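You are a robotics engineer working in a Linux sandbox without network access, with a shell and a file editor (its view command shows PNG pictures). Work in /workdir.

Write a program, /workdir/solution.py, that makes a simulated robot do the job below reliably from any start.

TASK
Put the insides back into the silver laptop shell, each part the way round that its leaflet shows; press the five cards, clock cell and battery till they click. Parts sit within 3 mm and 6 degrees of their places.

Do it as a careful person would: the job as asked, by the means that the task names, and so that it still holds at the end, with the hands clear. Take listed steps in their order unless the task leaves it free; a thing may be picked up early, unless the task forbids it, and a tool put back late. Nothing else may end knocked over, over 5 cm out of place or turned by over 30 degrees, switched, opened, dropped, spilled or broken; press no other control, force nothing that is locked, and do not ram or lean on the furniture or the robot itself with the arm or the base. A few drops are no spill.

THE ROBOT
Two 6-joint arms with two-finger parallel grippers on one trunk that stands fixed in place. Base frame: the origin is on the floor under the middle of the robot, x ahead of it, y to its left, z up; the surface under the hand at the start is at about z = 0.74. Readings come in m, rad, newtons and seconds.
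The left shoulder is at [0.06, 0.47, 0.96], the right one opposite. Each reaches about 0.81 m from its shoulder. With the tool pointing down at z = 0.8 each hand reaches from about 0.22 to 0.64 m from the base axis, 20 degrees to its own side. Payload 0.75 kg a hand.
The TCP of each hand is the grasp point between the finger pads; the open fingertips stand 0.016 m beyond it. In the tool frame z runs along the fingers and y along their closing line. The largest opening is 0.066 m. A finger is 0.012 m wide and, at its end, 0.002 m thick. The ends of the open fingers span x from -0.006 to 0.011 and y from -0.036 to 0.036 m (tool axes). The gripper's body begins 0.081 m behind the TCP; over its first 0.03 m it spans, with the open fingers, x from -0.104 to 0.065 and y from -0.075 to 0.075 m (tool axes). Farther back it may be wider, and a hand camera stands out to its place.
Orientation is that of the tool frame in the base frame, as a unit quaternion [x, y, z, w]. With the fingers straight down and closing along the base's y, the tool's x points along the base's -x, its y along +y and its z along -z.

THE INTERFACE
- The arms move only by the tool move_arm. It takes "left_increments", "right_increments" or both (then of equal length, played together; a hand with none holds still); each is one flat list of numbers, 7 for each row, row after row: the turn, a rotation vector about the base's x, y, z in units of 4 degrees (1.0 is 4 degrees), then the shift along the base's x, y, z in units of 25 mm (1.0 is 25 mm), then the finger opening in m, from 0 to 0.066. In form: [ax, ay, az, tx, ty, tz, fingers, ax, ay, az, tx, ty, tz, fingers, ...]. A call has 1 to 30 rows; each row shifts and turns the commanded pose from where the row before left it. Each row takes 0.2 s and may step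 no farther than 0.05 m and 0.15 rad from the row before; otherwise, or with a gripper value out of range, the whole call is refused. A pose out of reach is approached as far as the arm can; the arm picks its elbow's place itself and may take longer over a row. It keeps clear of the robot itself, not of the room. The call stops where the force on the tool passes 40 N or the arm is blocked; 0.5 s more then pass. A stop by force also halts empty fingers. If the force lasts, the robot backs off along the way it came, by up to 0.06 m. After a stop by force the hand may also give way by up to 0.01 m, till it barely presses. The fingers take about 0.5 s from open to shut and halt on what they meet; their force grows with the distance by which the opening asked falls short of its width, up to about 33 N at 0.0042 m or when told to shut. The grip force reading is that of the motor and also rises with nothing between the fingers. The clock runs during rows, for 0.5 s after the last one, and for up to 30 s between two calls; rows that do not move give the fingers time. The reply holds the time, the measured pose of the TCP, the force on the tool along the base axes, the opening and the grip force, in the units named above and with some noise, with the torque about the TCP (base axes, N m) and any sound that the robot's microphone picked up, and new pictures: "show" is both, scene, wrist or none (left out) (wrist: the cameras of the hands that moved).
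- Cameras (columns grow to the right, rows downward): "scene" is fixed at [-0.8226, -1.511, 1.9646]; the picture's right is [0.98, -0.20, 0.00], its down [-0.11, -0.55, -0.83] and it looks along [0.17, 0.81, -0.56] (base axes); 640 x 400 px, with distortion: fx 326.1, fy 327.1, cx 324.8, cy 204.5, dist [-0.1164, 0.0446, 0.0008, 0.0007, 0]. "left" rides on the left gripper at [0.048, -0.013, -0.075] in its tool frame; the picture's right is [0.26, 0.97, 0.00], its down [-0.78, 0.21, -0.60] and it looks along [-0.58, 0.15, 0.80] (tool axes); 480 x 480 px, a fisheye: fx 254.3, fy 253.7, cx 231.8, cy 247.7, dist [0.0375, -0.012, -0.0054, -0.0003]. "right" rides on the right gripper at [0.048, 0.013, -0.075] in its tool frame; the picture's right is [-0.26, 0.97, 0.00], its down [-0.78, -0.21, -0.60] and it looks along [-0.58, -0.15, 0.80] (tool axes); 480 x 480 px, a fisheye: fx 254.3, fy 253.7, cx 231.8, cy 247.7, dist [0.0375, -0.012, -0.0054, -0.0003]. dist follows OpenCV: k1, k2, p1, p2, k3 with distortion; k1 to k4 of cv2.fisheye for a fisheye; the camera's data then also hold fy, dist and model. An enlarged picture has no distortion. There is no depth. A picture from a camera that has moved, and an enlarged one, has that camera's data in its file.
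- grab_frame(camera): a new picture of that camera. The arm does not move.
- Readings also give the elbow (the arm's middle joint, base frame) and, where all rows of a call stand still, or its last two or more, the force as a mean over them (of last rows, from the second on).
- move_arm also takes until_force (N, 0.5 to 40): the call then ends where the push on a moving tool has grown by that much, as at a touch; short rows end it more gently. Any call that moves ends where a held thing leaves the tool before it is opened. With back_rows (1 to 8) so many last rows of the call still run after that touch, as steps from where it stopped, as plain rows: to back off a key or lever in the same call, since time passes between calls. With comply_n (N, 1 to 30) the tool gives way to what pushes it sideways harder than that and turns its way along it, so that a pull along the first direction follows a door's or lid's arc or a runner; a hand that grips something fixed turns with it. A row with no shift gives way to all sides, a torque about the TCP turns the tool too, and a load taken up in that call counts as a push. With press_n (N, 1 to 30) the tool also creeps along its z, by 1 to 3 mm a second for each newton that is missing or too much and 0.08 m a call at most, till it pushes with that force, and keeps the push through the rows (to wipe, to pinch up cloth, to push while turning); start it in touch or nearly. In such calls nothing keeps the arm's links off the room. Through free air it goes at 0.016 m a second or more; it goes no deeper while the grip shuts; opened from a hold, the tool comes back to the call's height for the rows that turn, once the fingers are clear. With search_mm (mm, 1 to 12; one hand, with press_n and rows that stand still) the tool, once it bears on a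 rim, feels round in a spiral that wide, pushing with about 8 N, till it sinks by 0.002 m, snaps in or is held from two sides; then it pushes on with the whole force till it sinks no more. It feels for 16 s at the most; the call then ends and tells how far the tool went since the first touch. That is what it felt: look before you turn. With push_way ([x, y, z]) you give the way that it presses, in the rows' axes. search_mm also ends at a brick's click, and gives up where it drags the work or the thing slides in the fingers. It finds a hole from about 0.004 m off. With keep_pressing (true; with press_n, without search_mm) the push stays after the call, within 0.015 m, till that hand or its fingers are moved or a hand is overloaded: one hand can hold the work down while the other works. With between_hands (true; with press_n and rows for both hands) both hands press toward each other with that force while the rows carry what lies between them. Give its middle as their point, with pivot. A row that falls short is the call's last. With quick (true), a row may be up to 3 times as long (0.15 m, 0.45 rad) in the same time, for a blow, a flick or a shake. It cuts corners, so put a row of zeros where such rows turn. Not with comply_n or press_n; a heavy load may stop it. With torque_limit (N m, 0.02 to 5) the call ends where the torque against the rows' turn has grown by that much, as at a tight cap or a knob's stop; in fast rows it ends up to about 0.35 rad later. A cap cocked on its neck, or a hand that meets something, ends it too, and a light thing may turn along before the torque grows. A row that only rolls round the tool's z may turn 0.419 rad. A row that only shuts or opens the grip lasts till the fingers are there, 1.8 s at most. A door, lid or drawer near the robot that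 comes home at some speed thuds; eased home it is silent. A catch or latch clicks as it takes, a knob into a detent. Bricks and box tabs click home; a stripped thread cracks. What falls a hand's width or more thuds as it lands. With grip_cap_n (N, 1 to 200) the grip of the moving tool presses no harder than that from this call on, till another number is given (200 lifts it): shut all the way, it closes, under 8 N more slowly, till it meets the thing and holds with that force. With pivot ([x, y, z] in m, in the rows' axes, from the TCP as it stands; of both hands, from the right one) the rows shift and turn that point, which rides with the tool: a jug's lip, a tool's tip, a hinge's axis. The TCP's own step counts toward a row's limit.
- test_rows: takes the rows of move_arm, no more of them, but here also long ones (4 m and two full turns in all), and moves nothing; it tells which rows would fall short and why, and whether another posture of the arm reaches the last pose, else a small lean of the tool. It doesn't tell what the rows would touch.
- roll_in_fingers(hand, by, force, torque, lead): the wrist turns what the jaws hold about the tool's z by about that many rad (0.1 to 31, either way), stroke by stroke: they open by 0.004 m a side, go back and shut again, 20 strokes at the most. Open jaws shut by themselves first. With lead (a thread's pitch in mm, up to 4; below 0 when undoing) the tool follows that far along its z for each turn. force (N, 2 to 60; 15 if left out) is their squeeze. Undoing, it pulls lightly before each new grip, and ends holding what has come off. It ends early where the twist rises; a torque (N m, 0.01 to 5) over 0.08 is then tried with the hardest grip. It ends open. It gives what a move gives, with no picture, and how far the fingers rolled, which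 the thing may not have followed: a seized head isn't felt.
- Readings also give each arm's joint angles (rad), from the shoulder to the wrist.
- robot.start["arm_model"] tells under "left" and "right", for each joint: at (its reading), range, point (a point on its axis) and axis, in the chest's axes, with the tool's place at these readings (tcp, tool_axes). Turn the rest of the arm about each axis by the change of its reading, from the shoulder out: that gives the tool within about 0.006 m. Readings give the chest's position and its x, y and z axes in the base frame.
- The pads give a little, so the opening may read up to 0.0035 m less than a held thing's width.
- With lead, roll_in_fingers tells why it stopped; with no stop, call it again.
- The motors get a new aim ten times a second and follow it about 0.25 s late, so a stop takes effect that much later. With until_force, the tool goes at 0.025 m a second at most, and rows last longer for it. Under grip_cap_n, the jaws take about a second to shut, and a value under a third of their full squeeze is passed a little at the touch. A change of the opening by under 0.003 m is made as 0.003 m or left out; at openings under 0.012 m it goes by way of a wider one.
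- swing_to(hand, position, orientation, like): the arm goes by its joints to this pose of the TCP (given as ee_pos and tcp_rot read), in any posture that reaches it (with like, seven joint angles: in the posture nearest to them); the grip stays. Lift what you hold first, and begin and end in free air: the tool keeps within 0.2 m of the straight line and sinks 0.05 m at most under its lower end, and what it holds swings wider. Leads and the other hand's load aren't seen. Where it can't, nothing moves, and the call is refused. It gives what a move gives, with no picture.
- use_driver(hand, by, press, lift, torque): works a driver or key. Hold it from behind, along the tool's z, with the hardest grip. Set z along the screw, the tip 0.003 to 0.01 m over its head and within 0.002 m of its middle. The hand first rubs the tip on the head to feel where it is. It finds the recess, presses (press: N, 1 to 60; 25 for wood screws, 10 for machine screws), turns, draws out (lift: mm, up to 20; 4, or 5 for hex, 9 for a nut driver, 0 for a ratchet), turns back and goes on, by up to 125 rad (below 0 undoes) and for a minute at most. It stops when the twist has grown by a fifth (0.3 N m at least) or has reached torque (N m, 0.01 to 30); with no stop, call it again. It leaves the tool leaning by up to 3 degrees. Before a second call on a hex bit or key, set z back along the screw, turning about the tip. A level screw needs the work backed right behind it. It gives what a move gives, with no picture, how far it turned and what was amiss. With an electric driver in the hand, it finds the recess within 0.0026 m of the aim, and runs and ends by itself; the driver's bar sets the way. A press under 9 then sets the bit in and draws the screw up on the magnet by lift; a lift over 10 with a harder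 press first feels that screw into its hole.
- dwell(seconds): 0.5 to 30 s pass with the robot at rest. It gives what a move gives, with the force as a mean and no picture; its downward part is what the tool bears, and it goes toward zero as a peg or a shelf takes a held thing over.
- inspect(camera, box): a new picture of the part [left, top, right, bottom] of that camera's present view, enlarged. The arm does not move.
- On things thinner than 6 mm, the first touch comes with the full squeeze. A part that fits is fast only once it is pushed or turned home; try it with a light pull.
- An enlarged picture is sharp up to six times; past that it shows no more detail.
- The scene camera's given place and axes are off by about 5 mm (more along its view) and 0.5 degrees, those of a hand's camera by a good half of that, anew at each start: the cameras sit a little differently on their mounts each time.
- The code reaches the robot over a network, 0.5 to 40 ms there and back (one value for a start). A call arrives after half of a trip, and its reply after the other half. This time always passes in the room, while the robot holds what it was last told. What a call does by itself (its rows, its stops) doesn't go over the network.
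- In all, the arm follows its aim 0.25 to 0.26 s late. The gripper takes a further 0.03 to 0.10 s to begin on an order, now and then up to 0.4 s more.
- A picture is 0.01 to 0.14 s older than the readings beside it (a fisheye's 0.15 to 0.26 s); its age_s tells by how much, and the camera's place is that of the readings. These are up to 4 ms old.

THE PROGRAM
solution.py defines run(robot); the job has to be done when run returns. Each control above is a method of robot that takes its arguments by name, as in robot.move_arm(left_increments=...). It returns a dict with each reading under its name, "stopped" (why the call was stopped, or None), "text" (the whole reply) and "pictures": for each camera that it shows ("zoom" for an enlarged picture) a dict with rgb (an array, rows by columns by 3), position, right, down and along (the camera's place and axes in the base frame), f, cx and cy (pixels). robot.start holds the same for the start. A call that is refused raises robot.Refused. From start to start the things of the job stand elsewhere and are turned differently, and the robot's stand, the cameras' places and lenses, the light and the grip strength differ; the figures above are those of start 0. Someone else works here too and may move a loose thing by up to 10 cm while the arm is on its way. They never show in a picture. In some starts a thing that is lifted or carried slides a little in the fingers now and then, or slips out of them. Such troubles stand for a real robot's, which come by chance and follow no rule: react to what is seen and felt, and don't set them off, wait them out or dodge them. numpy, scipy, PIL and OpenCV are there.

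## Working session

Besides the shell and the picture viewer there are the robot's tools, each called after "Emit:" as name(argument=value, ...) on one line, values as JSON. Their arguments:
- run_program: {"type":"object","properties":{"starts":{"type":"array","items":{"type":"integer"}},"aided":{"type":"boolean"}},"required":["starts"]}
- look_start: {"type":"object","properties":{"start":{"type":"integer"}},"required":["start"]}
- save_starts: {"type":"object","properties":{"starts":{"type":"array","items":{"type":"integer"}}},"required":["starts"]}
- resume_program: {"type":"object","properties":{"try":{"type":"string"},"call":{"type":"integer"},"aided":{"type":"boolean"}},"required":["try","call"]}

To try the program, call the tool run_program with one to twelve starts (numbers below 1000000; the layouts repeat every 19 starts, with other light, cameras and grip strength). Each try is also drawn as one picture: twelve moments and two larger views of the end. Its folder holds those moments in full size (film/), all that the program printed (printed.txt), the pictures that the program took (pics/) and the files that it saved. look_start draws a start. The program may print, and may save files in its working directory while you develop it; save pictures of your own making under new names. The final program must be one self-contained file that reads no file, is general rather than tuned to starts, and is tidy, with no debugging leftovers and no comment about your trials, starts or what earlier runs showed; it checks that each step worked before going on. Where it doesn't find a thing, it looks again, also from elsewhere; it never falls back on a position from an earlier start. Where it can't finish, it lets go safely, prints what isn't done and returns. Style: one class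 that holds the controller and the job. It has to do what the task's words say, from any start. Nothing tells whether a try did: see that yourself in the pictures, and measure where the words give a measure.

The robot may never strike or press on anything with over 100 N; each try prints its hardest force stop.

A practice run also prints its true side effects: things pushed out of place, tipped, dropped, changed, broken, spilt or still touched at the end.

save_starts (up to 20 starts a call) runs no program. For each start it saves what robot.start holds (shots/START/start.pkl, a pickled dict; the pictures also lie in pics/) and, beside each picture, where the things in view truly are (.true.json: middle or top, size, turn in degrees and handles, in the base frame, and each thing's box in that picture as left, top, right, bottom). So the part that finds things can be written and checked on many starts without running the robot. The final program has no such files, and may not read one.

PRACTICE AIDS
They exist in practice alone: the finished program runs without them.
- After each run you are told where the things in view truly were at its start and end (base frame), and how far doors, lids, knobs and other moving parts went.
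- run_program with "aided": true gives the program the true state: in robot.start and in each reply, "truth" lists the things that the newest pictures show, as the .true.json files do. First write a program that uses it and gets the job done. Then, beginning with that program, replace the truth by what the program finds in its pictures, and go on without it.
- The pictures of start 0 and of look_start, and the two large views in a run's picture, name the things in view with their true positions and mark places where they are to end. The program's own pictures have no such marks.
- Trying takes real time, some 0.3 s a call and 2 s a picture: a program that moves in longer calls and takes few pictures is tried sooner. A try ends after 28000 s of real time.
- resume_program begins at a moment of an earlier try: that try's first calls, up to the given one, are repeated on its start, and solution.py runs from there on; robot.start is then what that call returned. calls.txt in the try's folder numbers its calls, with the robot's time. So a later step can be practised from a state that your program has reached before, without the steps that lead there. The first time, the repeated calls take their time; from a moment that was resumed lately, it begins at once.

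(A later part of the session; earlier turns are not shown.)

```bash
cd /workdir; wc -l src/*.py; df -h . | tail -1; cat src/a_geom.py src/b_models.py
```

```text
   144 src/a_geom.py
   368 src/b_models.py
   321 src/c_vision.py
   251 src/m_motion.py
   102 src/n_look.py
   120 src/o_find.py
    99 src/p_plan.py
   388 src/q_handle.py
   212 src/r_plates.py
    91 src/z_job.py
  2096 total
/dev/vda        252G   41G   41G  50% /
from contextlib import suppress
from functools import cache
from heapq import heappop, heappush
from itertools import pairwise, product
from types import SimpleNamespace

import cv2
import numpy as np
from numpy.lib.stride_tricks import sliding_window_view
from scipy.ndimage import gaussian_filter1d
from scipy.optimize import least_squares
from scipy.spatial.transform import Rotation

MM = 1e-3
DEG = np.pi / 180
UP = np.array([0., 0., 1.])


def turn(vector):
    return cv2.Rodrigues(np.asarray(vector, float))[0]


def turn_vector(matrix):
    return Rotation.from_matrix(matrix[:3, :3]).as_rotvec()


def pose(position=(0, 0, 0), rotation=None):
    matrix = np.eye(4)
    matrix[:3, 3] = position
    if rotation is not None:
        matrix[:3, :3] = rotation
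    return matrix


def flat(x, y, z, yaw=0.):
    return pose((x, y, z), turn(UP * yaw))


def inverse(matrix):
    return pose(-matrix[:3, 3] @ matrix[:3, :3], matrix[:3, :3].T)


def apply(matrix, points):
    """Points moved by a pose, or by each of many poses."""
    origin = matrix[:3, 3] if matrix.ndim == 2 else matrix[..., None, :3, 3]
    return np.asarray(points) @ np.swapaxes(matrix[..., :3, :3], -1, -2) + origin


def shifted(matrix, shift):
    return pose(matrix[:3, 3] + shift, matrix[:3, :3])


def nudged(matrix, step):
    """The pose moved by a shift and a turn about its own origin, both in the outer axes."""
    return pose(matrix[:3, 3] + step[:3], turn(step[3:]) @ matrix[:3, :3])


def squared(matrix):
    """A pose rid of the rounding errors of many products."""
    return pose(matrix[:3, 3], turn(turn_vector(matrix)))


def difference(goal, start):
    return np.r_[goal[:3, 3] - start[:3, 3], turn_vector(goal[:3, :3] @ start[:3, :3].T)]


def yaw_of(matrix):
    return np.arctan2(matrix[1, 0] - matrix[0, 1], matrix[0, 0] + matrix[1, 1])


def wrap(angle):
    return (angle + np.pi) % (2 * np.pi) - np.pi


def norm(vector):
    return np.linalg.norm(vector, axis=-1)


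def unit(vector):
    return vector / np.maximum(norm(vector), 1e-12)[..., None]


def tool_axes(heading, lean=0., roll=0.):
    """Tool rotation: fingers down, leaning toward `heading`, closing across it."""
    return turn(UP * heading) @ turn([0, -lean, 0]) @ turn([roll, 0, 0]) @ np.diag([-1., 1., -1.])


# Arm geometry. Joint angles are those of the right arm; the left arm's are mirrored on reading.
HANDS = ('left', 'right')
SHOULDER = {'left': np.array([.06, .47, .96]), 'right': np.array([.06, -.47, .96])}
MIRROR = {'left': np.array([-1, 1, 1, -1, 1, -1]), 'right': np.ones(6)}
UPPER_ARM, CRANK, FOREARM, HAND = np.hypot(.3, .06), np.arctan2(.06, .3), .3, .1995
LOW = np.array([-1.9, -1.815, CRANK + .23, -2.5, .18, -3.054])
HIGH = np.array([1.9, 1.222, 3.107, 2.5, 2.199, 3.054])
FLANGE = np.array([[0., 0, 1], [0, 1, 0], [-1, 0, 0]])


def forward(hand, q):
    """Tool pose and Jacobian at the joint angles q."""
    waist = turn([0, 0, q[0]])
    elbow = SHOULDER[hand] + UPPER_ARM * waist @ [np.sin(q[1] + CRANK), 0, np.cos(q[1] + CRANK)]
    forearm = waist @ turn([0, q[1] + q[2] - np.pi / 2, 0])
    wrist = elbow + FOREARM * forearm[:, 0]
    palm = forearm @ turn([q[3], 0, 0]) @ turn([0, q[4], 0])
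    tcp = wrist + HAND * palm[:, 0]
    axes = np.array([UP, waist[:, 1], waist[:, 1], forearm[:, 0], palm[:, 1], palm[:, 0]])
    points = np.array([SHOULDER[hand], SHOULDER[hand], elbow, wrist, wrist, wrist])
    jacobian = np.vstack([np.cross(axes, tcp - points).T, axes.T])
    return pose(tcp, palm @ turn([q[5], 0, 0]) @ FLANGE), jacobian


def backward(hand, tool, near=None):
    """Joint angles of one or many tool poses, with the wrist bent down (or as at `near`); NaN beyond reach."""
    x, y, z = np.moveaxis(tool[..., :3, 3] - HAND * tool[..., :3, 2] - SHOULDER[hand], -1, 0)
    bend = (x * x + y * y + z * z - UPPER_ARM ** 2 - FOREARM ** 2) / (2 * UPPER_ARM * FOREARM)
    bend = np.arccos(np.where(np.abs(bend) <= 1, bend, np.nan))
    waist = np.arctan2(y, x)
    upper = np.arctan2(np.hypot(x, y), z) - np.arctan2(FOREARM * np.sin(bend), UPPER_ARM + FOREARM * np.cos(bend))
    along = np.stack([np.sin(upper + bend) * np.cos(waist), np.sin(upper + bend) * np.sin(waist), np.cos(upper + bend)], -1)
    across = np.stack([-np.sin(waist), np.cos(waist), 0 * waist], -1)
    rest = np.stack([along, across, np.cross(along, across)], -2) @ tool[..., :3, :3] @ FLANGE.T
    q = np.stack([waist, upper - CRANK, bend + CRANK, np.arctan2(rest[..., 1, 0], -rest[..., 2, 0]),
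                  np.arccos(np.clip(rest[..., 0, 0], -1, 1)), np.arctan2(rest[..., 0, 1], rest[..., 0, 2])], -1)
    if near is not None and abs(wrap(q[3] - near[3])) > np.pi / 2 and q[4] + near[4] < .8:
        q[3:] = wrap(q[3] + np.pi), -q[4], wrap(q[5] + np.pi)
    return q


def leeway(q):
    """How far joint angles stay from their limits and from a stretched elbow or wrist; negative beyond."""
    return np.nan_to_num(np.minimum(q - LOW, HIGH - q).min(-1), nan=-1)


STIFFNESS = np.array([43., 265, 227, 78, 37, 10.4])


def slack(hand, q):
    """Where the joints' aims lie from their angles: the sag, and half the width of the friction band."""
    tool, jacobian = forward(hand, q)
    lever = np.cross(tool[:3, 2], jacobian[3:].T)[:, 2]
    forearm = np.sin(q[1] + q[2])
    shoulder = 15 * np.sin(q[1] + CRANK) + 12 * forearm + 5 * lever[1]
    sag = -np.array([0, shoulder, 10 * forearm + 3 * lever[2], 0, 4 * lever[4], 0])
    return sag * 1e-3, np.array([3.8, 1.5 + .44 * abs(shoulder), 5, 1.5, 1, 4]) * 1e-3
# What the things look like: upright prisms, in mm, each in its own frame with z = 0 at its underside.
COLOURS = {
    'soot': (27, 27, 26), 'black': (58, 58, 57), 'grey': (127, 125, 123), 'silver': (159, 155, 148), 'steel': (162, 167, 169),
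    'metal': (182, 181, 174), 'chrome': (211, 208, 203), 'white': (228, 227, 223), 'cream': (224, 220, 196),
    'brass': (160, 156, 132), 'tan': (125, 110, 95), 'gold': (175, 150, 85), 'yellow': (232, 193, 62), 'copper': (165, 101, 60), 'red': (152, 78, 75),
    'rose': (161, 71, 92), 'pink': (209, 154, 161), 'green': (68, 115, 76), 'blue': (70, 101, 142), 'mat': (82, 115, 142),
    'slate': (112, 114, 116)}


def prism(points, low, high, colour):
    outline = np.array(points, float) * MM
    return [SimpleNamespace(outline=outline, low=low * MM, high=high * MM, colour=colour, bounds=(outline.min(0), outline.max(0)))]


def box(x, y, length, width, low, high, colour, radius=0):
    angles = (np.arange(4)[:, None] + ([.1, .5, .9] if radius else [.5])).ravel() * np.pi / 2
    rays = np.c_[np.cos(angles), np.sin(angles)]
    return prism((x, y) + np.sign(rays) * (length / 2 - radius, width / 2 - radius) + rays * radius, low, high, colour)


def oval(x, y, length, width, low, high, colour):
    angles = np.arange(24) * np.pi / 12
    return prism(np.c_[x + np.cos(angles) * length / 2, y + np.sin(angles) * width / 2], low, high, colour)


def disc(x, y, diameter, low, high, colour):
    return oval(x, y, diameter, diameter, low, high, colour)


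def bar(start, end, width, low, high, colour):
    along = unit(np.subtract(end, start, dtype=float)) * width / 2
    across = np.array([-along[1], along[0]])
    return prism([start - across, end - across, end + across, start + across], low, high, colour)


def pocket(x, y, length, width, arm, thick, low, high, colour):
    """Four corner brackets round an opening."""
    return join(box(x + i * (length + thick - arm) / 2, y + j * (width + thick) / 2, arm + thick, thick, low, high, colour)
                + box(x + i * (length + thick) / 2, y + j * (width - arm) / 2, thick, arm, low, high, colour)
                for i in SIDES for j in SIDES)


def level(solid, z):
    points = np.full((len(solid.outline), 3), float(z))
    points[:, :2] = solid.outline
    return points


def corners(solids):
    return np.vstack([level(solid, z) for solid in solids for z in (solid.low, solid.high)])


def moved(solids, place):
    return join(prism(apply(place, level(solid, 0))[:, :2] / MM, *(place[2, 3] + np.array([solid.low, solid.high])) / MM, solid.colour)
                for solid in solids)


def join(groups):
    return [solid for group in groups for solid in group]


SIDES = (-1, 1)
SHAPES = {
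    'shell': (
        box(0, 0, 370, 245, 1, 4, 'silver')
        + box(0, 121.3, 370, 2.4, 4, 15.5, 'steel') + box(-183.8, 0, 2.4, 245, 4, 15.5, 'steel')
        + box(-28, -121.3, 314, 2.4, 4, 15.5, 'steel') + box(165, -121.3, 40, 2.4, 4, 15.5, 'steel')
        + box(183.8, 94.7, 2.4, 55.6, 4, 15.5, 'steel')
        + join(disc(x, y, 8, 4, 7.8, 'black') + disc(x, y, 4.8, 7.8, 7.8, 'gold') for x, y in (
            (-88, 58.8), (-30, 31.8), (43, 58.8), (27, 21.8), (-40.1, -35.2), (27, -66.2), (-40.1, -88.2), (-88, -110.2)))
        + join(disc(x, y, 8, 4, 7.8, 'black') + disc(x, y, 3.4, 7.8, 13, 'gold') for x, y in ((-88, -8.2), (43, -110.2)))
        + join(disc(-105, y, 3.5, 4, 14.7, 'gold') for y in (54.8, 8.8))
        + join(box(i * 162.5, 96.1, 36.8, 38.6, 4, 9.8, 'black') + pocket(i * 122, 96, 25.2, 39.2, 6, 2.1, 4, 9.4, 'black')
               + join(disc(i * 151, 96.1 + j * 12, 3.3, 9.8, 15.5, 'gold') for j in SIDES) for i in SIDES)
        + pocket(0, 94.8, 205.4, 45.3, 10, 2.1, 4, 12.3, 'black') + box(50, 70.1, 25.3, 3.7, 4, 11.8, 'black')
        + pocket(-143, -66.2, 71.2, 101.2, 10, 2.3, 4, 9.5, 'black') + box(-143, -12.5, 40, 5.8, 4, 10.8, 'black')
        + pocket(92, -92.1, 61.2, 43.2, 6, 2.2, 4, 8.3, 'black')
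        + pocket(164, -92.1, 27.2, 43.2, 6, 2.2, 4, 8.3, 'black')
        + pocket(136.6, -108.2, 13.3, 17.3, 3.2, 2, 4, 8.7, 'black')
        + join(box(118.1, 1.9 + j * 64.8, 123.4, 2.3, 4, 11.2, 'black') + box(63, 1.9 + j * 64.8, 14, 2.3, 11.2, 17.5, 'black')
               + box(63, 1.9 + j * 62.5, 14, 7, 17.5, 19, 'metal') for j in SIDES)
        + box(54.2, 1.9, 4.4, 43.7, 4, 13.6, 'black')),
    'board': (
        box(0, -.1, 145, 183, 0, 1.8, 'blue') + box(0, 0, 26, 26, 1.8, 16, 'soot')
        + join(disc(x, y, 9.1, 1.8, 1.8, 'copper') + disc(x, y, 4.6, 1.8, 1.8, 'blue') for x, y in ((-65.5, 17.2), (65.5, -85)))
        + box(-35.5, 57.4, 42.2, 42.2, 1.8, 5.1, 'rose') + pocket(-35.5, 57.4, 36.2, 36.2, 5.2, 2.2, 5.1, 7.2, 'rose')
        + join(disc(-35.5, 57.4 + j * 27, 8, 1.8, 8.2, 'grey') + disc(-35.5, 57.4 + j * 27, 2.8, 8.2, 15, 'grey') for j in SIDES)
        + join(box(x, y, length - 5, width - 5, 1.8, 5.1, 'black') + pocket(x, y, length + .8, width + .8, 3.9, 2.3, 1.8, 7.9, 'cream')
               + box(x - length / 2 - 2.6, y, 4.4, width - 9, 1.8, 5.6, 'white') for x, y, length, width in (
                   (6.7, 57.4, 22, 42), (49.8, 47.5, 30, 68), (49.8, -40.8, 30, 68), (-41.5, -16.8, 30, 27), (-41.5, -63, 26, 22)))
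        + disc(2.7, -63, 25.3, 1.8, 4.5, 'cream') + box(2.7, -63, 3.8, 11.8, 4.5, 4.5, 'gold')
        + join(disc(2.7 + i * 8.3, -63 + j * 8.3, 2.4, 4.5, 7.5, 'cream') for i in SIDES for j in SIDES)
        + join(box(x, y, 6.8, 6.8, 1.8, 5.1, 'grey') for x, y in ((-65.5, 63.5), (-65.5, 51.5), (-65.5, 39.5), (-47.5, 17.3)))),
    'chip': (
        box(0, 0, 34.8, 34.8, 0, 1.4, 'green') + box(0, 0, 12.5, 11, 1.4, 1.6, 'grey') + box(-1, 14, 16, 5, 1.4, 1.4, 'black')
        + box(-4, -15.2, 3, 3, 1.4, 1.4, 'white') + prism([(-16.7, 16.7), (-16.7, 14.2), (-14.2, 16.7)], 1.4, 1.4, 'gold')),
    'memory': (
        box(0, 0, 30, 68, 0, 1.4, 'green') + box(-13.3, 0, 3, 63, 1.4, 1.4, 'gold')
        + join(box(3, j * y, 13.8, 12, 1.4, 2.8, 'black') for y in (8, 24) for j in SIDES) + box(4, 0, 9.1, 34.2, 2.8, 2.8, 'white')),
    'storage': (
        box(0, 0, 22, 42, 0, 1.4, 'black') + box(-9.3, 0, 3, 37, 1.4, 1.4, 'gold')
        + box(2, 0, 14, 36, 1.4, 3, 'black') + box(2, 0, 10.1, 33.1, 3, 3, 'white')),
    'modem': (
        box(0, 0, 26, 22, 0, 1.4, 'red') + box(-11.3, 0, 3, 17, 1.4, 1.4, 'gold')
        + box(2, 0, 18, 16, 1.4, 3, 'black') + box(2, 0, 14.1, 13.2, 3, 3, 'white')),
    'radio': (
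        box(0, 0, 30, 27, 0, 1.4, 'green') + box(-13.3, 0, 3, 22, 1.4, 1.4, 'gold') + box(2, 0, 21.8, 20.8, 1.4, 3, 'chrome')),
    'cell': disc(0, 0, 20, 0, 3.2, 'metal'),
    'blower': (
        box(0, 0, 60, 60, 0, 10, 'black', 5) + disc(-2, 0, 17.3, 10, 10, 'white') + box(-27, 0, 5, 50.4, 10, 10, 'yellow')),
    'reader': (
        box(0, 0, 60, 42, 0, 1.4, 'green') + box(0, -4, 53.8, 32.8, 1.4, 8, 'chrome') + box(12, 16.8, 22, 4.8, 1.4, 4.4, 'cream')
        + join(box(x, -4, 4.8, 13.8, 8, 8, 'black') for x in (-16, 0, 16))),
    'port': (
        box(0, 0, 26, 42, 0, 1.4, 'green') + box(-9, 0, 4, 16, 1.4, 4.2, 'cream')
        + join(box(5, j * 10, 15, 14, 1.4, 8, 'chrome') for j in SIDES)),
    'jack': box(0, 0, 12, 16, 0, 14.4, 'yellow', 1) + box(0, -5, 9, 3.9, 15, 15, 'black'),
    'speaker': box(0, 0, 24, 38, 0, 11.4, 'black', 3.3) + box(0, 0, 9.1, 19.1, 12.3, 12.3, 'chrome', 4.4),
    'hinge': (
        box(0, 0, 34, 38, 0, 2, 'brass', 3) + join(disc(-10, j * 12, 5, 2, 2, 'black') for j in SIDES)
        + box(1.5, 0, 15, 7.8, 9, 9, 'tan') + box(3, 0, 3.8, 11.8, 2, 12.6, 'brass') + box(12, 0, 5.3, 11.3, 6, 51.9, 'steel')),
    'caddy': (
        box(0, 0, 70, 100, 0, 9, 'black') + box(0, -2, 69, 95.2, 9.4, 9.4, 'chrome') + box(0, 48, 36, 3.2, 9, 9, 'gold')
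        + disc(0, 31, 15.7, 9.4, 9.4, 'grey') + disc(0, 31, 12.8, 9.4, 9.4, 'chrome') + box(0, -12, 56, 58, 9.4, 9.4, 'white')),
    'drive': (
        box(1.3, 0, 126, 125.5, 0, 13, 'steel') + box(-63, 0, 2.8, 128, 0, 13.5, 'black') + box(3.4, 0, 62, 46, 13, 13, 'white')),
    'upright caddy': box(-.3, 0, 8.8, 100, 0, 70, 'black') + box(4.4, -2, .6, 95.2, .5, 69.5, 'chrome'),
    'upright drive': box(0, 0, 13, 125.5, 0, 126, 'steel') + box(0, 0, 13.5, 128, 126, 128.7, 'black'),
    'battery': (
        box(0, 0, 204, 44.3, 0, 16, 'black', 4) + box(-24.2, 0, 84.3, 28.2, 18, 18, 'white') + box(50.8, -18, 26, 5.2, 18, 18, 'yellow')),
    'pipe': (
        box(-59, -1, 15, 60, 0, 11.5, 'copper') + box(56, 0, 28, 28, 7.5, 10.5, 'copper') + box(56, 0, 13.7, 66, 10.5, 11.8, 'steel')
        + join(disc(56, j * 27, 4.4, 11.8, 11.8, 'black') for j in SIDES)
        + join(bar(start, end, 7.7, 11.5, 14.2, 'copper') for start, end in pairwise(
            ((-59, -30.4), (-59, 20.8), (-51, 28), (-.6, 28), (9.1, 21.3), (23.1, 4.1), (34, 0), (69, 0))))),
}
FINGER = MM * np.array([(5, .2, 0), (-5, .2, 0), (5, 2, 0), (-5, 2, 0), (-40, 9, -95), (-40, 46, -95), (23, 9, -95), (23, 46, -95)])


def fingers(tip, gap, margin=0.):
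    """The corners of both fingers."""
    grown = (FINGER[:, None] + margin * np.array([(1, 1, 1), (1, -1, 1), (-1, -1, 1), (-1, 1, 1)])).reshape(-1, 3)
    return [apply(tip, (grown + (0, gap / 2, 0)) * (1, side, 1)) for side in SIDES]


def finger_skin():
    """Points on the surface of one finger, close together at its end."""
    rings = []
    for depth in (0, 2, 5, 9, 14, 20, 28, 38, 50, 62, 80):
        across = np.linspace(-5 - .37 * depth, 5 + .19 * depth + 4 * (depth > 40), 7)
        inner, outer = .2 + .1 * depth, 2 + .45 * depth
        rings += [(x, y, -depth) for x in across for y in (inner, outer)] + [(x, (inner + outer) / 2, -depth) for x in across[[0, -1]]]
    return MM * np.array(rings)


SKIN = finger_skin()
BODY = MM * np.array([(x, y, z) for x in np.linspace(-107, 62, 7) for y in np.linspace(-75, 75, 5) for z in (-97, -127)])


def gripper(gap):
    return np.vstack([(SKIN + (0, gap / 2, 0)) * (1, side, 1) for side in SIDES] + [BODY])


def clearance(points, things, most=.012):
    """The least distance, up to `most`, from each set of points to the things."""
    flat_points = points.reshape(-1, 3)
    least = np.full(len(flat_points), most)

    def within(points, low, high, top):
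        x, y, z = points.T
        return np.flatnonzero((z < top + most) & (x > low[0] - most) & (x < high[0] + most) & (y > low[1] - most) & (y < high[1] + most))

    for thing in things:
        hull = apply(thing.pose, corners(thing.solids))
        near = within(flat_points, hull.min(0), hull.max(0), hull[:, 2].max())
        local = apply(inverse(thing.pose), flat_points[near])
        for solid in thing.solids if len(near) else []:
            close = within(local, *solid.bounds, solid.high)
            if len(close):
                normals = unit(np.roll(solid.outline, -1, 0) - solid.outline) @ [[0, -1], [1, 0]]
                aside = (local[close, :2] @ normals.T - (solid.outline * normals).sum(1)).max(1)
                least[near[close]] = np.minimum(least[near[close]], np.maximum(aside, local[close, 2] - solid.high))
    return least.reshape(points.shape[:-1]).min(-1)


# The leaflet's steps: each part, what it sits on, and its place there (x, y, z in mm, turn in degrees).
STEPS = (
    ('blower', 'shell', -128, 31.8, 4, 0), ('jack', 'shell', 136.6, -108.2, 4, 0), ('board', 'shell', -22.5, -25.3, 7.8, 0),
    ('chip', 'board', -35.5, 57.4, 5.6, 0), ('pipe', 'board', -91.5, 57.4, -2, 0),
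    ('memory', 'board', 49.8, 47.5, 5.1, 0), ('memory', 'board', 49.8, -40.8, 5.1, 0), ('cell', 'board', 2.7, -63, 4.5, 0),
    ('modem', 'board', -41.5, -63, 5.1, 0), ('radio', 'board', -41.5, -16.8, 5.1, 0), ('storage', 'board', 6.7, 57.4, 5.1, 0),
    ('port', 'shell', 164, -92.1, 4, 0), ('reader', 'shell', 92, -92.1, 4, 0),
    ('caddy', 'shell', -143, -66.2, 4, 0), ('drive', 'shell', 120.7, 1.9, 4, 180),
    ('speaker', 'shell', -122, 96, 4, 0), ('speaker', 'shell', 122, 96, 4, 0), ('battery', 'shell', 0, 94.8, 4, 0),
    ('hinge', 'shell', -161, 96.1, 9.8, 180), ('hinge', 'shell', 161, 96.1, 9.8, 0))
CARDS = ('memory', 'storage', 'modem', 'radio')
THIN = (*CARDS, 'chip', 'cell')
CLICKING = (*CARDS, 'cell', 'battery')
UNDER = {**dict.fromkeys(THIN, ['board']), 'pipe': ['blower', 'chip']}
EQUAL_TURNS = {'speaker': (0, 180), 'cell': range(0, 360, 15)}
PEDESTAL = .0135

# The two hinges differ only in the mottling of their plates: this is the right one's less the left one's, along one side, 2 mm a cell.
MOTTLING = np.array([[int(digit) - 4 for digit in row] for row in (
    '344344346434445', '223344357643456', '654465324653335', '555564113653213', '235455125564334')])

# Where to pinch each part: x, y, the closing line's direction, the width there, the fingertips' height, and a cost.
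PINCHES = {
    'blower': [(0, y, 0, 60, 3, abs(y) / 20) for y in (-10, 0, 10)] + [(x, 0, 90, 60, 3, abs(x) / 20) for x in (-10, 0, 10)],
    'jack': [(0, 0, 0, 12, 6.5, 0), (0, 0, 90, 16, 6.5, .2)],
    'board': [(0, 0, 0, 26, 5, 0), (0, 0, 90, 26, 5, 0)],
    'chip': [(0, 0, 0, 34.8, -.6, 0), (0, 0, 90, 34.8, -.6, .2)],
    'pipe': [(-20, 28, 90, 7.7, 9.5, .2), (-10, 28, 90, 7.7, 9.5, 0), (16, 12.7, 39, 7.7, 9.5, .3)],
    'memory': [(0, y, 0, 30, -.3, abs(y) / 20) for y in (-12, 0, 12)],
    'storage': [(0, 0, 0, 22, -.3, .6), (0, 0, 90, 42, -.3, 0)],
    'modem': [(0, 0, 0, 26, -.3, .6), (0, 0, 90, 22, -.3, 0)],
    'radio': [(0, 0, 0, 30, -.3, .6), (0, 0, 90, 27, -.3, 0)],
    'cell': [(0, 0, direction, 20, .3, 0) for direction in range(0, 180, 30)],
    'port': [(5, 0, 90, 34, 2.5, 0), (5, -10, 0, 15, 4.6, .8), (5, 10, 0, 15, 4.6, .8)],
    'reader': [(0, -4, 0, 53.8, 2.5, .2), (-8, -4, 90, 32.8, 2.5, 0)],
    'speaker': [(0, 0, 0, 24, 4, 0), (0, 0, 90, 38, 6, .1), (0, 0, 0, 24, 6, .2)],
    'battery': [(x, 0, 90, 44, z, abs(x) / 20 + (z < 7)) for x in (-20, -10, 0, 10, 20) for z in (2, 9.5)],
    'hinge': [(12, 0, 0, 6, 25, 0), (12, 0, 90, 12, 25, .2)],
    'upright caddy': [(0, 0, 0, 9.4, 48, 0)],
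    'upright drive': [(0, 0, 0, 13, 104, 0)],
}
TOWING = {'battery': [(x, 0, 90, 44, 9.5, .5) for x in (-90, -70, -45, 45, 70, 90)]}

# The squeeze in N, the height of what guides a part into its place, and how far above its place it may be let go.
HANDLING = {kind: SimpleNamespace(squeeze=squeeze, rim=rim * MM, drop=drop * MM) for kinds, squeeze, rim, drop in (
    (CARDS, 12, 2.8, 1.6), (['chip'], 12, 1.8, 1.2), (['cell'], 10, 3, 1.3), (['blower'], 20, 10.7, 0), (['board'], 200, 5.2, 0),
    (['pipe'], 20, 6, 0), (['jack', 'port', 'reader'], 15, 4.7, 0), (['speaker'], 25, 5.7, 0), (['hinge'], 15, 5.7, 0),
    (['battery'], 200, 8.3, 4.5), (['upright caddy'], 200, 5.5, 1.8), (['upright drive'], 200, 7.2, 1.8)) for kind in kinds}

# A small part that slips out of the fingers may land on its back, where it shows no marks, and the jack also on a side.
FALLEN = {'fallen ' + kind: kind for kind in (*THIN, 'blower', 'port', 'reader', 'speaker', 'jack')}
SHAPES.update({name: moved(SHAPES[kind][:1], flat(0, 0, max(solid.high for solid in SHAPES[kind]) - SHAPES[kind][0].high))
               for name, kind in FALLEN.items()})
SHAPES.update({'sidelong jack': box(0, 0, 14.4, 16, 0, 12, 'yellow', 1), 'endwise jack': box(0, 0, 14.4, 12, 0, 16, 'yellow', 1)})
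FALLEN.update({'sidelong jack': 'jack', 'endwise jack': 'jack'})
HANDLING.update({name: HANDLING[kind] for name, kind in FALLEN.items()})
PINCHES.update({
    name: [(*np.roll((end * max(0, size[axis] / 2 - 9), 0), axis), 90 - 90 * axis, size[1 - axis], -.3 if kind in THIN else 4, 0)
           for size in [np.ptp(SHAPES[name][0].outline, axis=0) / MM] for axis in (0, 1) for end in SIDES]
    for name, kind in FALLEN.items()})


def footprint(solids, spacing=.008):
    """Points all over the underside of a shape's hull."""
    hull = cv2.convexHull(np.float32(corners(solids)[:, :2]))
    rim = [np.linspace(a, b, int(norm(b - a) / spacing * 2) + 1, endpoint=False) for a, b in pairwise([*hull[:, 0], hull[0, 0]])]
    inner = [(x, y) for x in np.arange(-.12, .12, spacing) for y in np.arange(-.12, .12, spacing)
             if cv2.pointPolygonTest(hull, (x, y), False) > 0]
    return np.pad(np.vstack([*rim, inner]), ((0, 0), (0, 1)))


def ways(kind, tips, widths, costs, rough=False):
    """Grips in a part's own frame: fingertip poses, widths, costs and the points of the just opened gripper."""
    points = [apply(tip, gripper(width + 3 * MM)) + UP * HANDLING[kind].drop for tip, width in zip(tips, widths)]
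    return SimpleNamespace(tips=np.array(tips), widths=np.array(widths), costs=np.array(costs), points=np.array(points),
                           rough=np.full(len(tips), rough))


@cache
def grips(kind, rough=False):
    """All ways to pinch a part. Rough ones may be askew to its sides, too flat for the camera or, to tow it, far off its middle."""
    found, pinches, askew = [], PINCHES[kind] + TOWING.get(kind, []) * rough, (-30, -15, 0, 15, 30) if rough else (0,)
    pad = MM * np.array([(x, 0, -depth) for x in np.linspace(-5, 5, 21) for depth in np.arange(0, 3, .5)])
    for (x, y, direction, width, height, cost), skew, side, lean in product(pinches, askew, SIDES, range(-36, 55 if rough else 37, 6)):
        top = max(solid.high for solid in SHAPES[kind] if cv2.pointPolygonTest(np.float32(solid.outline), (x * MM, y * MM), True) > -.004)
        axes = tool_axes((direction + skew + 90 * side) * DEG, lean * DEG)
        points = pad @ axes.T
        z = height * MM - points[:, 2].min()
        middle = points[points[:, 2] + z < top].mean(0)
        width = width / np.cos(skew * DEG) + 14 * abs(np.tan(skew * DEG))
        hidden = kind == 'hinge' and axes[0, 0] > .5 and lean < -20
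        cost += (lean / 50) ** 2 + abs(skew) / (3 if kind in TOWING else 10) + 6 * hidden
        found.append((pose((x * MM - middle[0], y * MM - middle[1], z), axes), width * MM, cost))
    room = clearance(ways(kind, *zip(*found)).points, [SimpleNamespace(solids=SHAPES[kind], pose=np.eye(4))])
    return ways(kind, *zip(*(way for way, free in zip(found, room) if free > .3 * MM and way[1] < .062)), rough)


# The caddy and the drive are wider than the fingers open. Each is pushed till its foot, its +x end, meets the shell, is tipped up
# there, taken by its faces, set on its foot at a slant some way short of its place, lowered, and nudged home.
PLATES = {'caddy': MM * np.array([70, 100, 9.4]), 'drive': MM * np.array([128.7, 127, 13.2])}
SHORT = {'caddy': .0065, 'drive': .026}
SLANT = 45 * DEG


def tipped(kind, angle):
    """A plate tipped up about the lower edge of its foot."""
    foot = flat(PLATES[kind][0] / 2, 0, 0)
    return foot @ pose(rotation=turn([0, angle, 0])) @ inverse(foot)


def upright(kind):
    """The frame of a plate's upright shape in its own."""
    return pose(PLATES[kind] * (.5, 0, .5), turn([0, -np.pi / 2, 0]))


def halves(kind, side):
    """Half a plate's length and width when it is pushed toward one of its four sides, and the opening to push it with."""
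    length, width = PLATES[kind][side % 2] / 2, PLATES[kind][1 - side % 2] / 2
    return length, width, np.minimum(2 * width - .018, .066)


@cache
def pushers(kind, heights, shut):
    """Poses of fingertips that push along x on a plate's edge at x = 0, some mm above its underside, and their costs.
    Open fingers push side by side, shut ones with the back of one of them."""
    tips, costs, ridges = [], [], np.linspace(FINGER[[2, 3]], FINGER[[7, 5]], 200).reshape(-1, 3)
    for height, heading, lean in product(heights, np.radians((90, -90) if shut else (0, 180)), range(-24, 49, 12)):
        axes = tool_axes(heading, lean * DEG)
        points = np.vstack([ridges, ridges * (1, -1, 1)]) @ axes.T
        z = height * MM - points[:, 2].min()
        points = points[points[:, 2] + z < PLATES[kind][2]]
        tips.append(pose((-points[:, 0].max(), -points[:, 1].mean(), z), axes))
        costs.append(((lean - 12 * np.cos(heading)) / 30) ** 2 + (height - heights[0]) / 2)
    return np.array(tips), np.array(costs)


def lever_point(kind, angle, height):
    """Where a point on a plate's rear end gets to when the plate is tipped up with its foot against a stop."""
    length, _, thickness = PLATES[kind]
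    return apply(tipped(kind, angle), (-length / 2, 0, height)) - (thickness * np.sin(angle), 0, 0)


@cache
def levers(kind, step):
    """Ways for the open fingers to tip a plate up by the pad of one of them, the tool rolling along for part of the way."""
    paths, costs = [], []
    for side, lean, follow in product(SIDES, (0, 15, 30, -15), (50, 40, 30)):
        paths.append([])
        for angle in np.radians(np.arange(0, 91, step)):
            axes = turn([0, min(angle, follow * DEG) - 14 * DEG, 0]) @ tool_axes(side * np.pi / 2, lean * DEG)
            point = lever_point(kind, angle, .003 + .005 * abs(np.sin(lean * DEG)))
            paths[-1].append(pose(point - side * axes[:, 1] * .033, axes))
        costs.append(abs(lean) / 20 + (50 - follow) / 10)
    return np.array(paths), np.array(costs)


def twist(starts, ends):
    """The steady motion between places (x + i y, yaw) in the plane: the way in the mover's own axes, and the turn."""
    angle = wrap((ends - starts)[..., 1].real)
    return (ends - starts)[..., 0] * np.exp(-1j * (starts[..., 1] + angle / 2)) / np.sinc(angle / 2 / np.pi), angle


def glide(start, way, angle, shares):
    """The positions and headings, as complex numbers, at shares of a steady motion."""
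    way, angle = way[..., None] * shares, angle[..., None] * shares
    return start[0] + way * np.exp(1j * (start[1] + angle / 2)) * np.sinc(angle / 2 / np.pi), np.exp(1j * (start[1] + angle))


def level_poses(positions, headings, z):
    matrices = np.tile(flat(0, 0, z), (len(positions), 1, 1))
    for column, values in ((0, headings), (1, 1j * headings), (3, positions)):
        matrices[:, 0, column], matrices[:, 1, column] = values.real, values.imag
    return matrices


def thrust(kind, way, angle):
    """How to push a plate through steady motions: toward which side, where across it, and how near that comes to slipping."""
    side = np.rint(np.angle(way) / np.pi * 2).astype(int) % 4
    way = way / 1j ** side + 1e-9
    length, width, gap = halves(kind, side)
    across = -((length ** 2 + width ** 2 / 3) * angle + length * way.imag) / way.real
    play = width - gap / 2 - .007
    return side, np.clip(across, -play, play), np.maximum(np.abs(way.imag) / (.005 + .1 * way.real), np.abs(across) / (width - .012))
```

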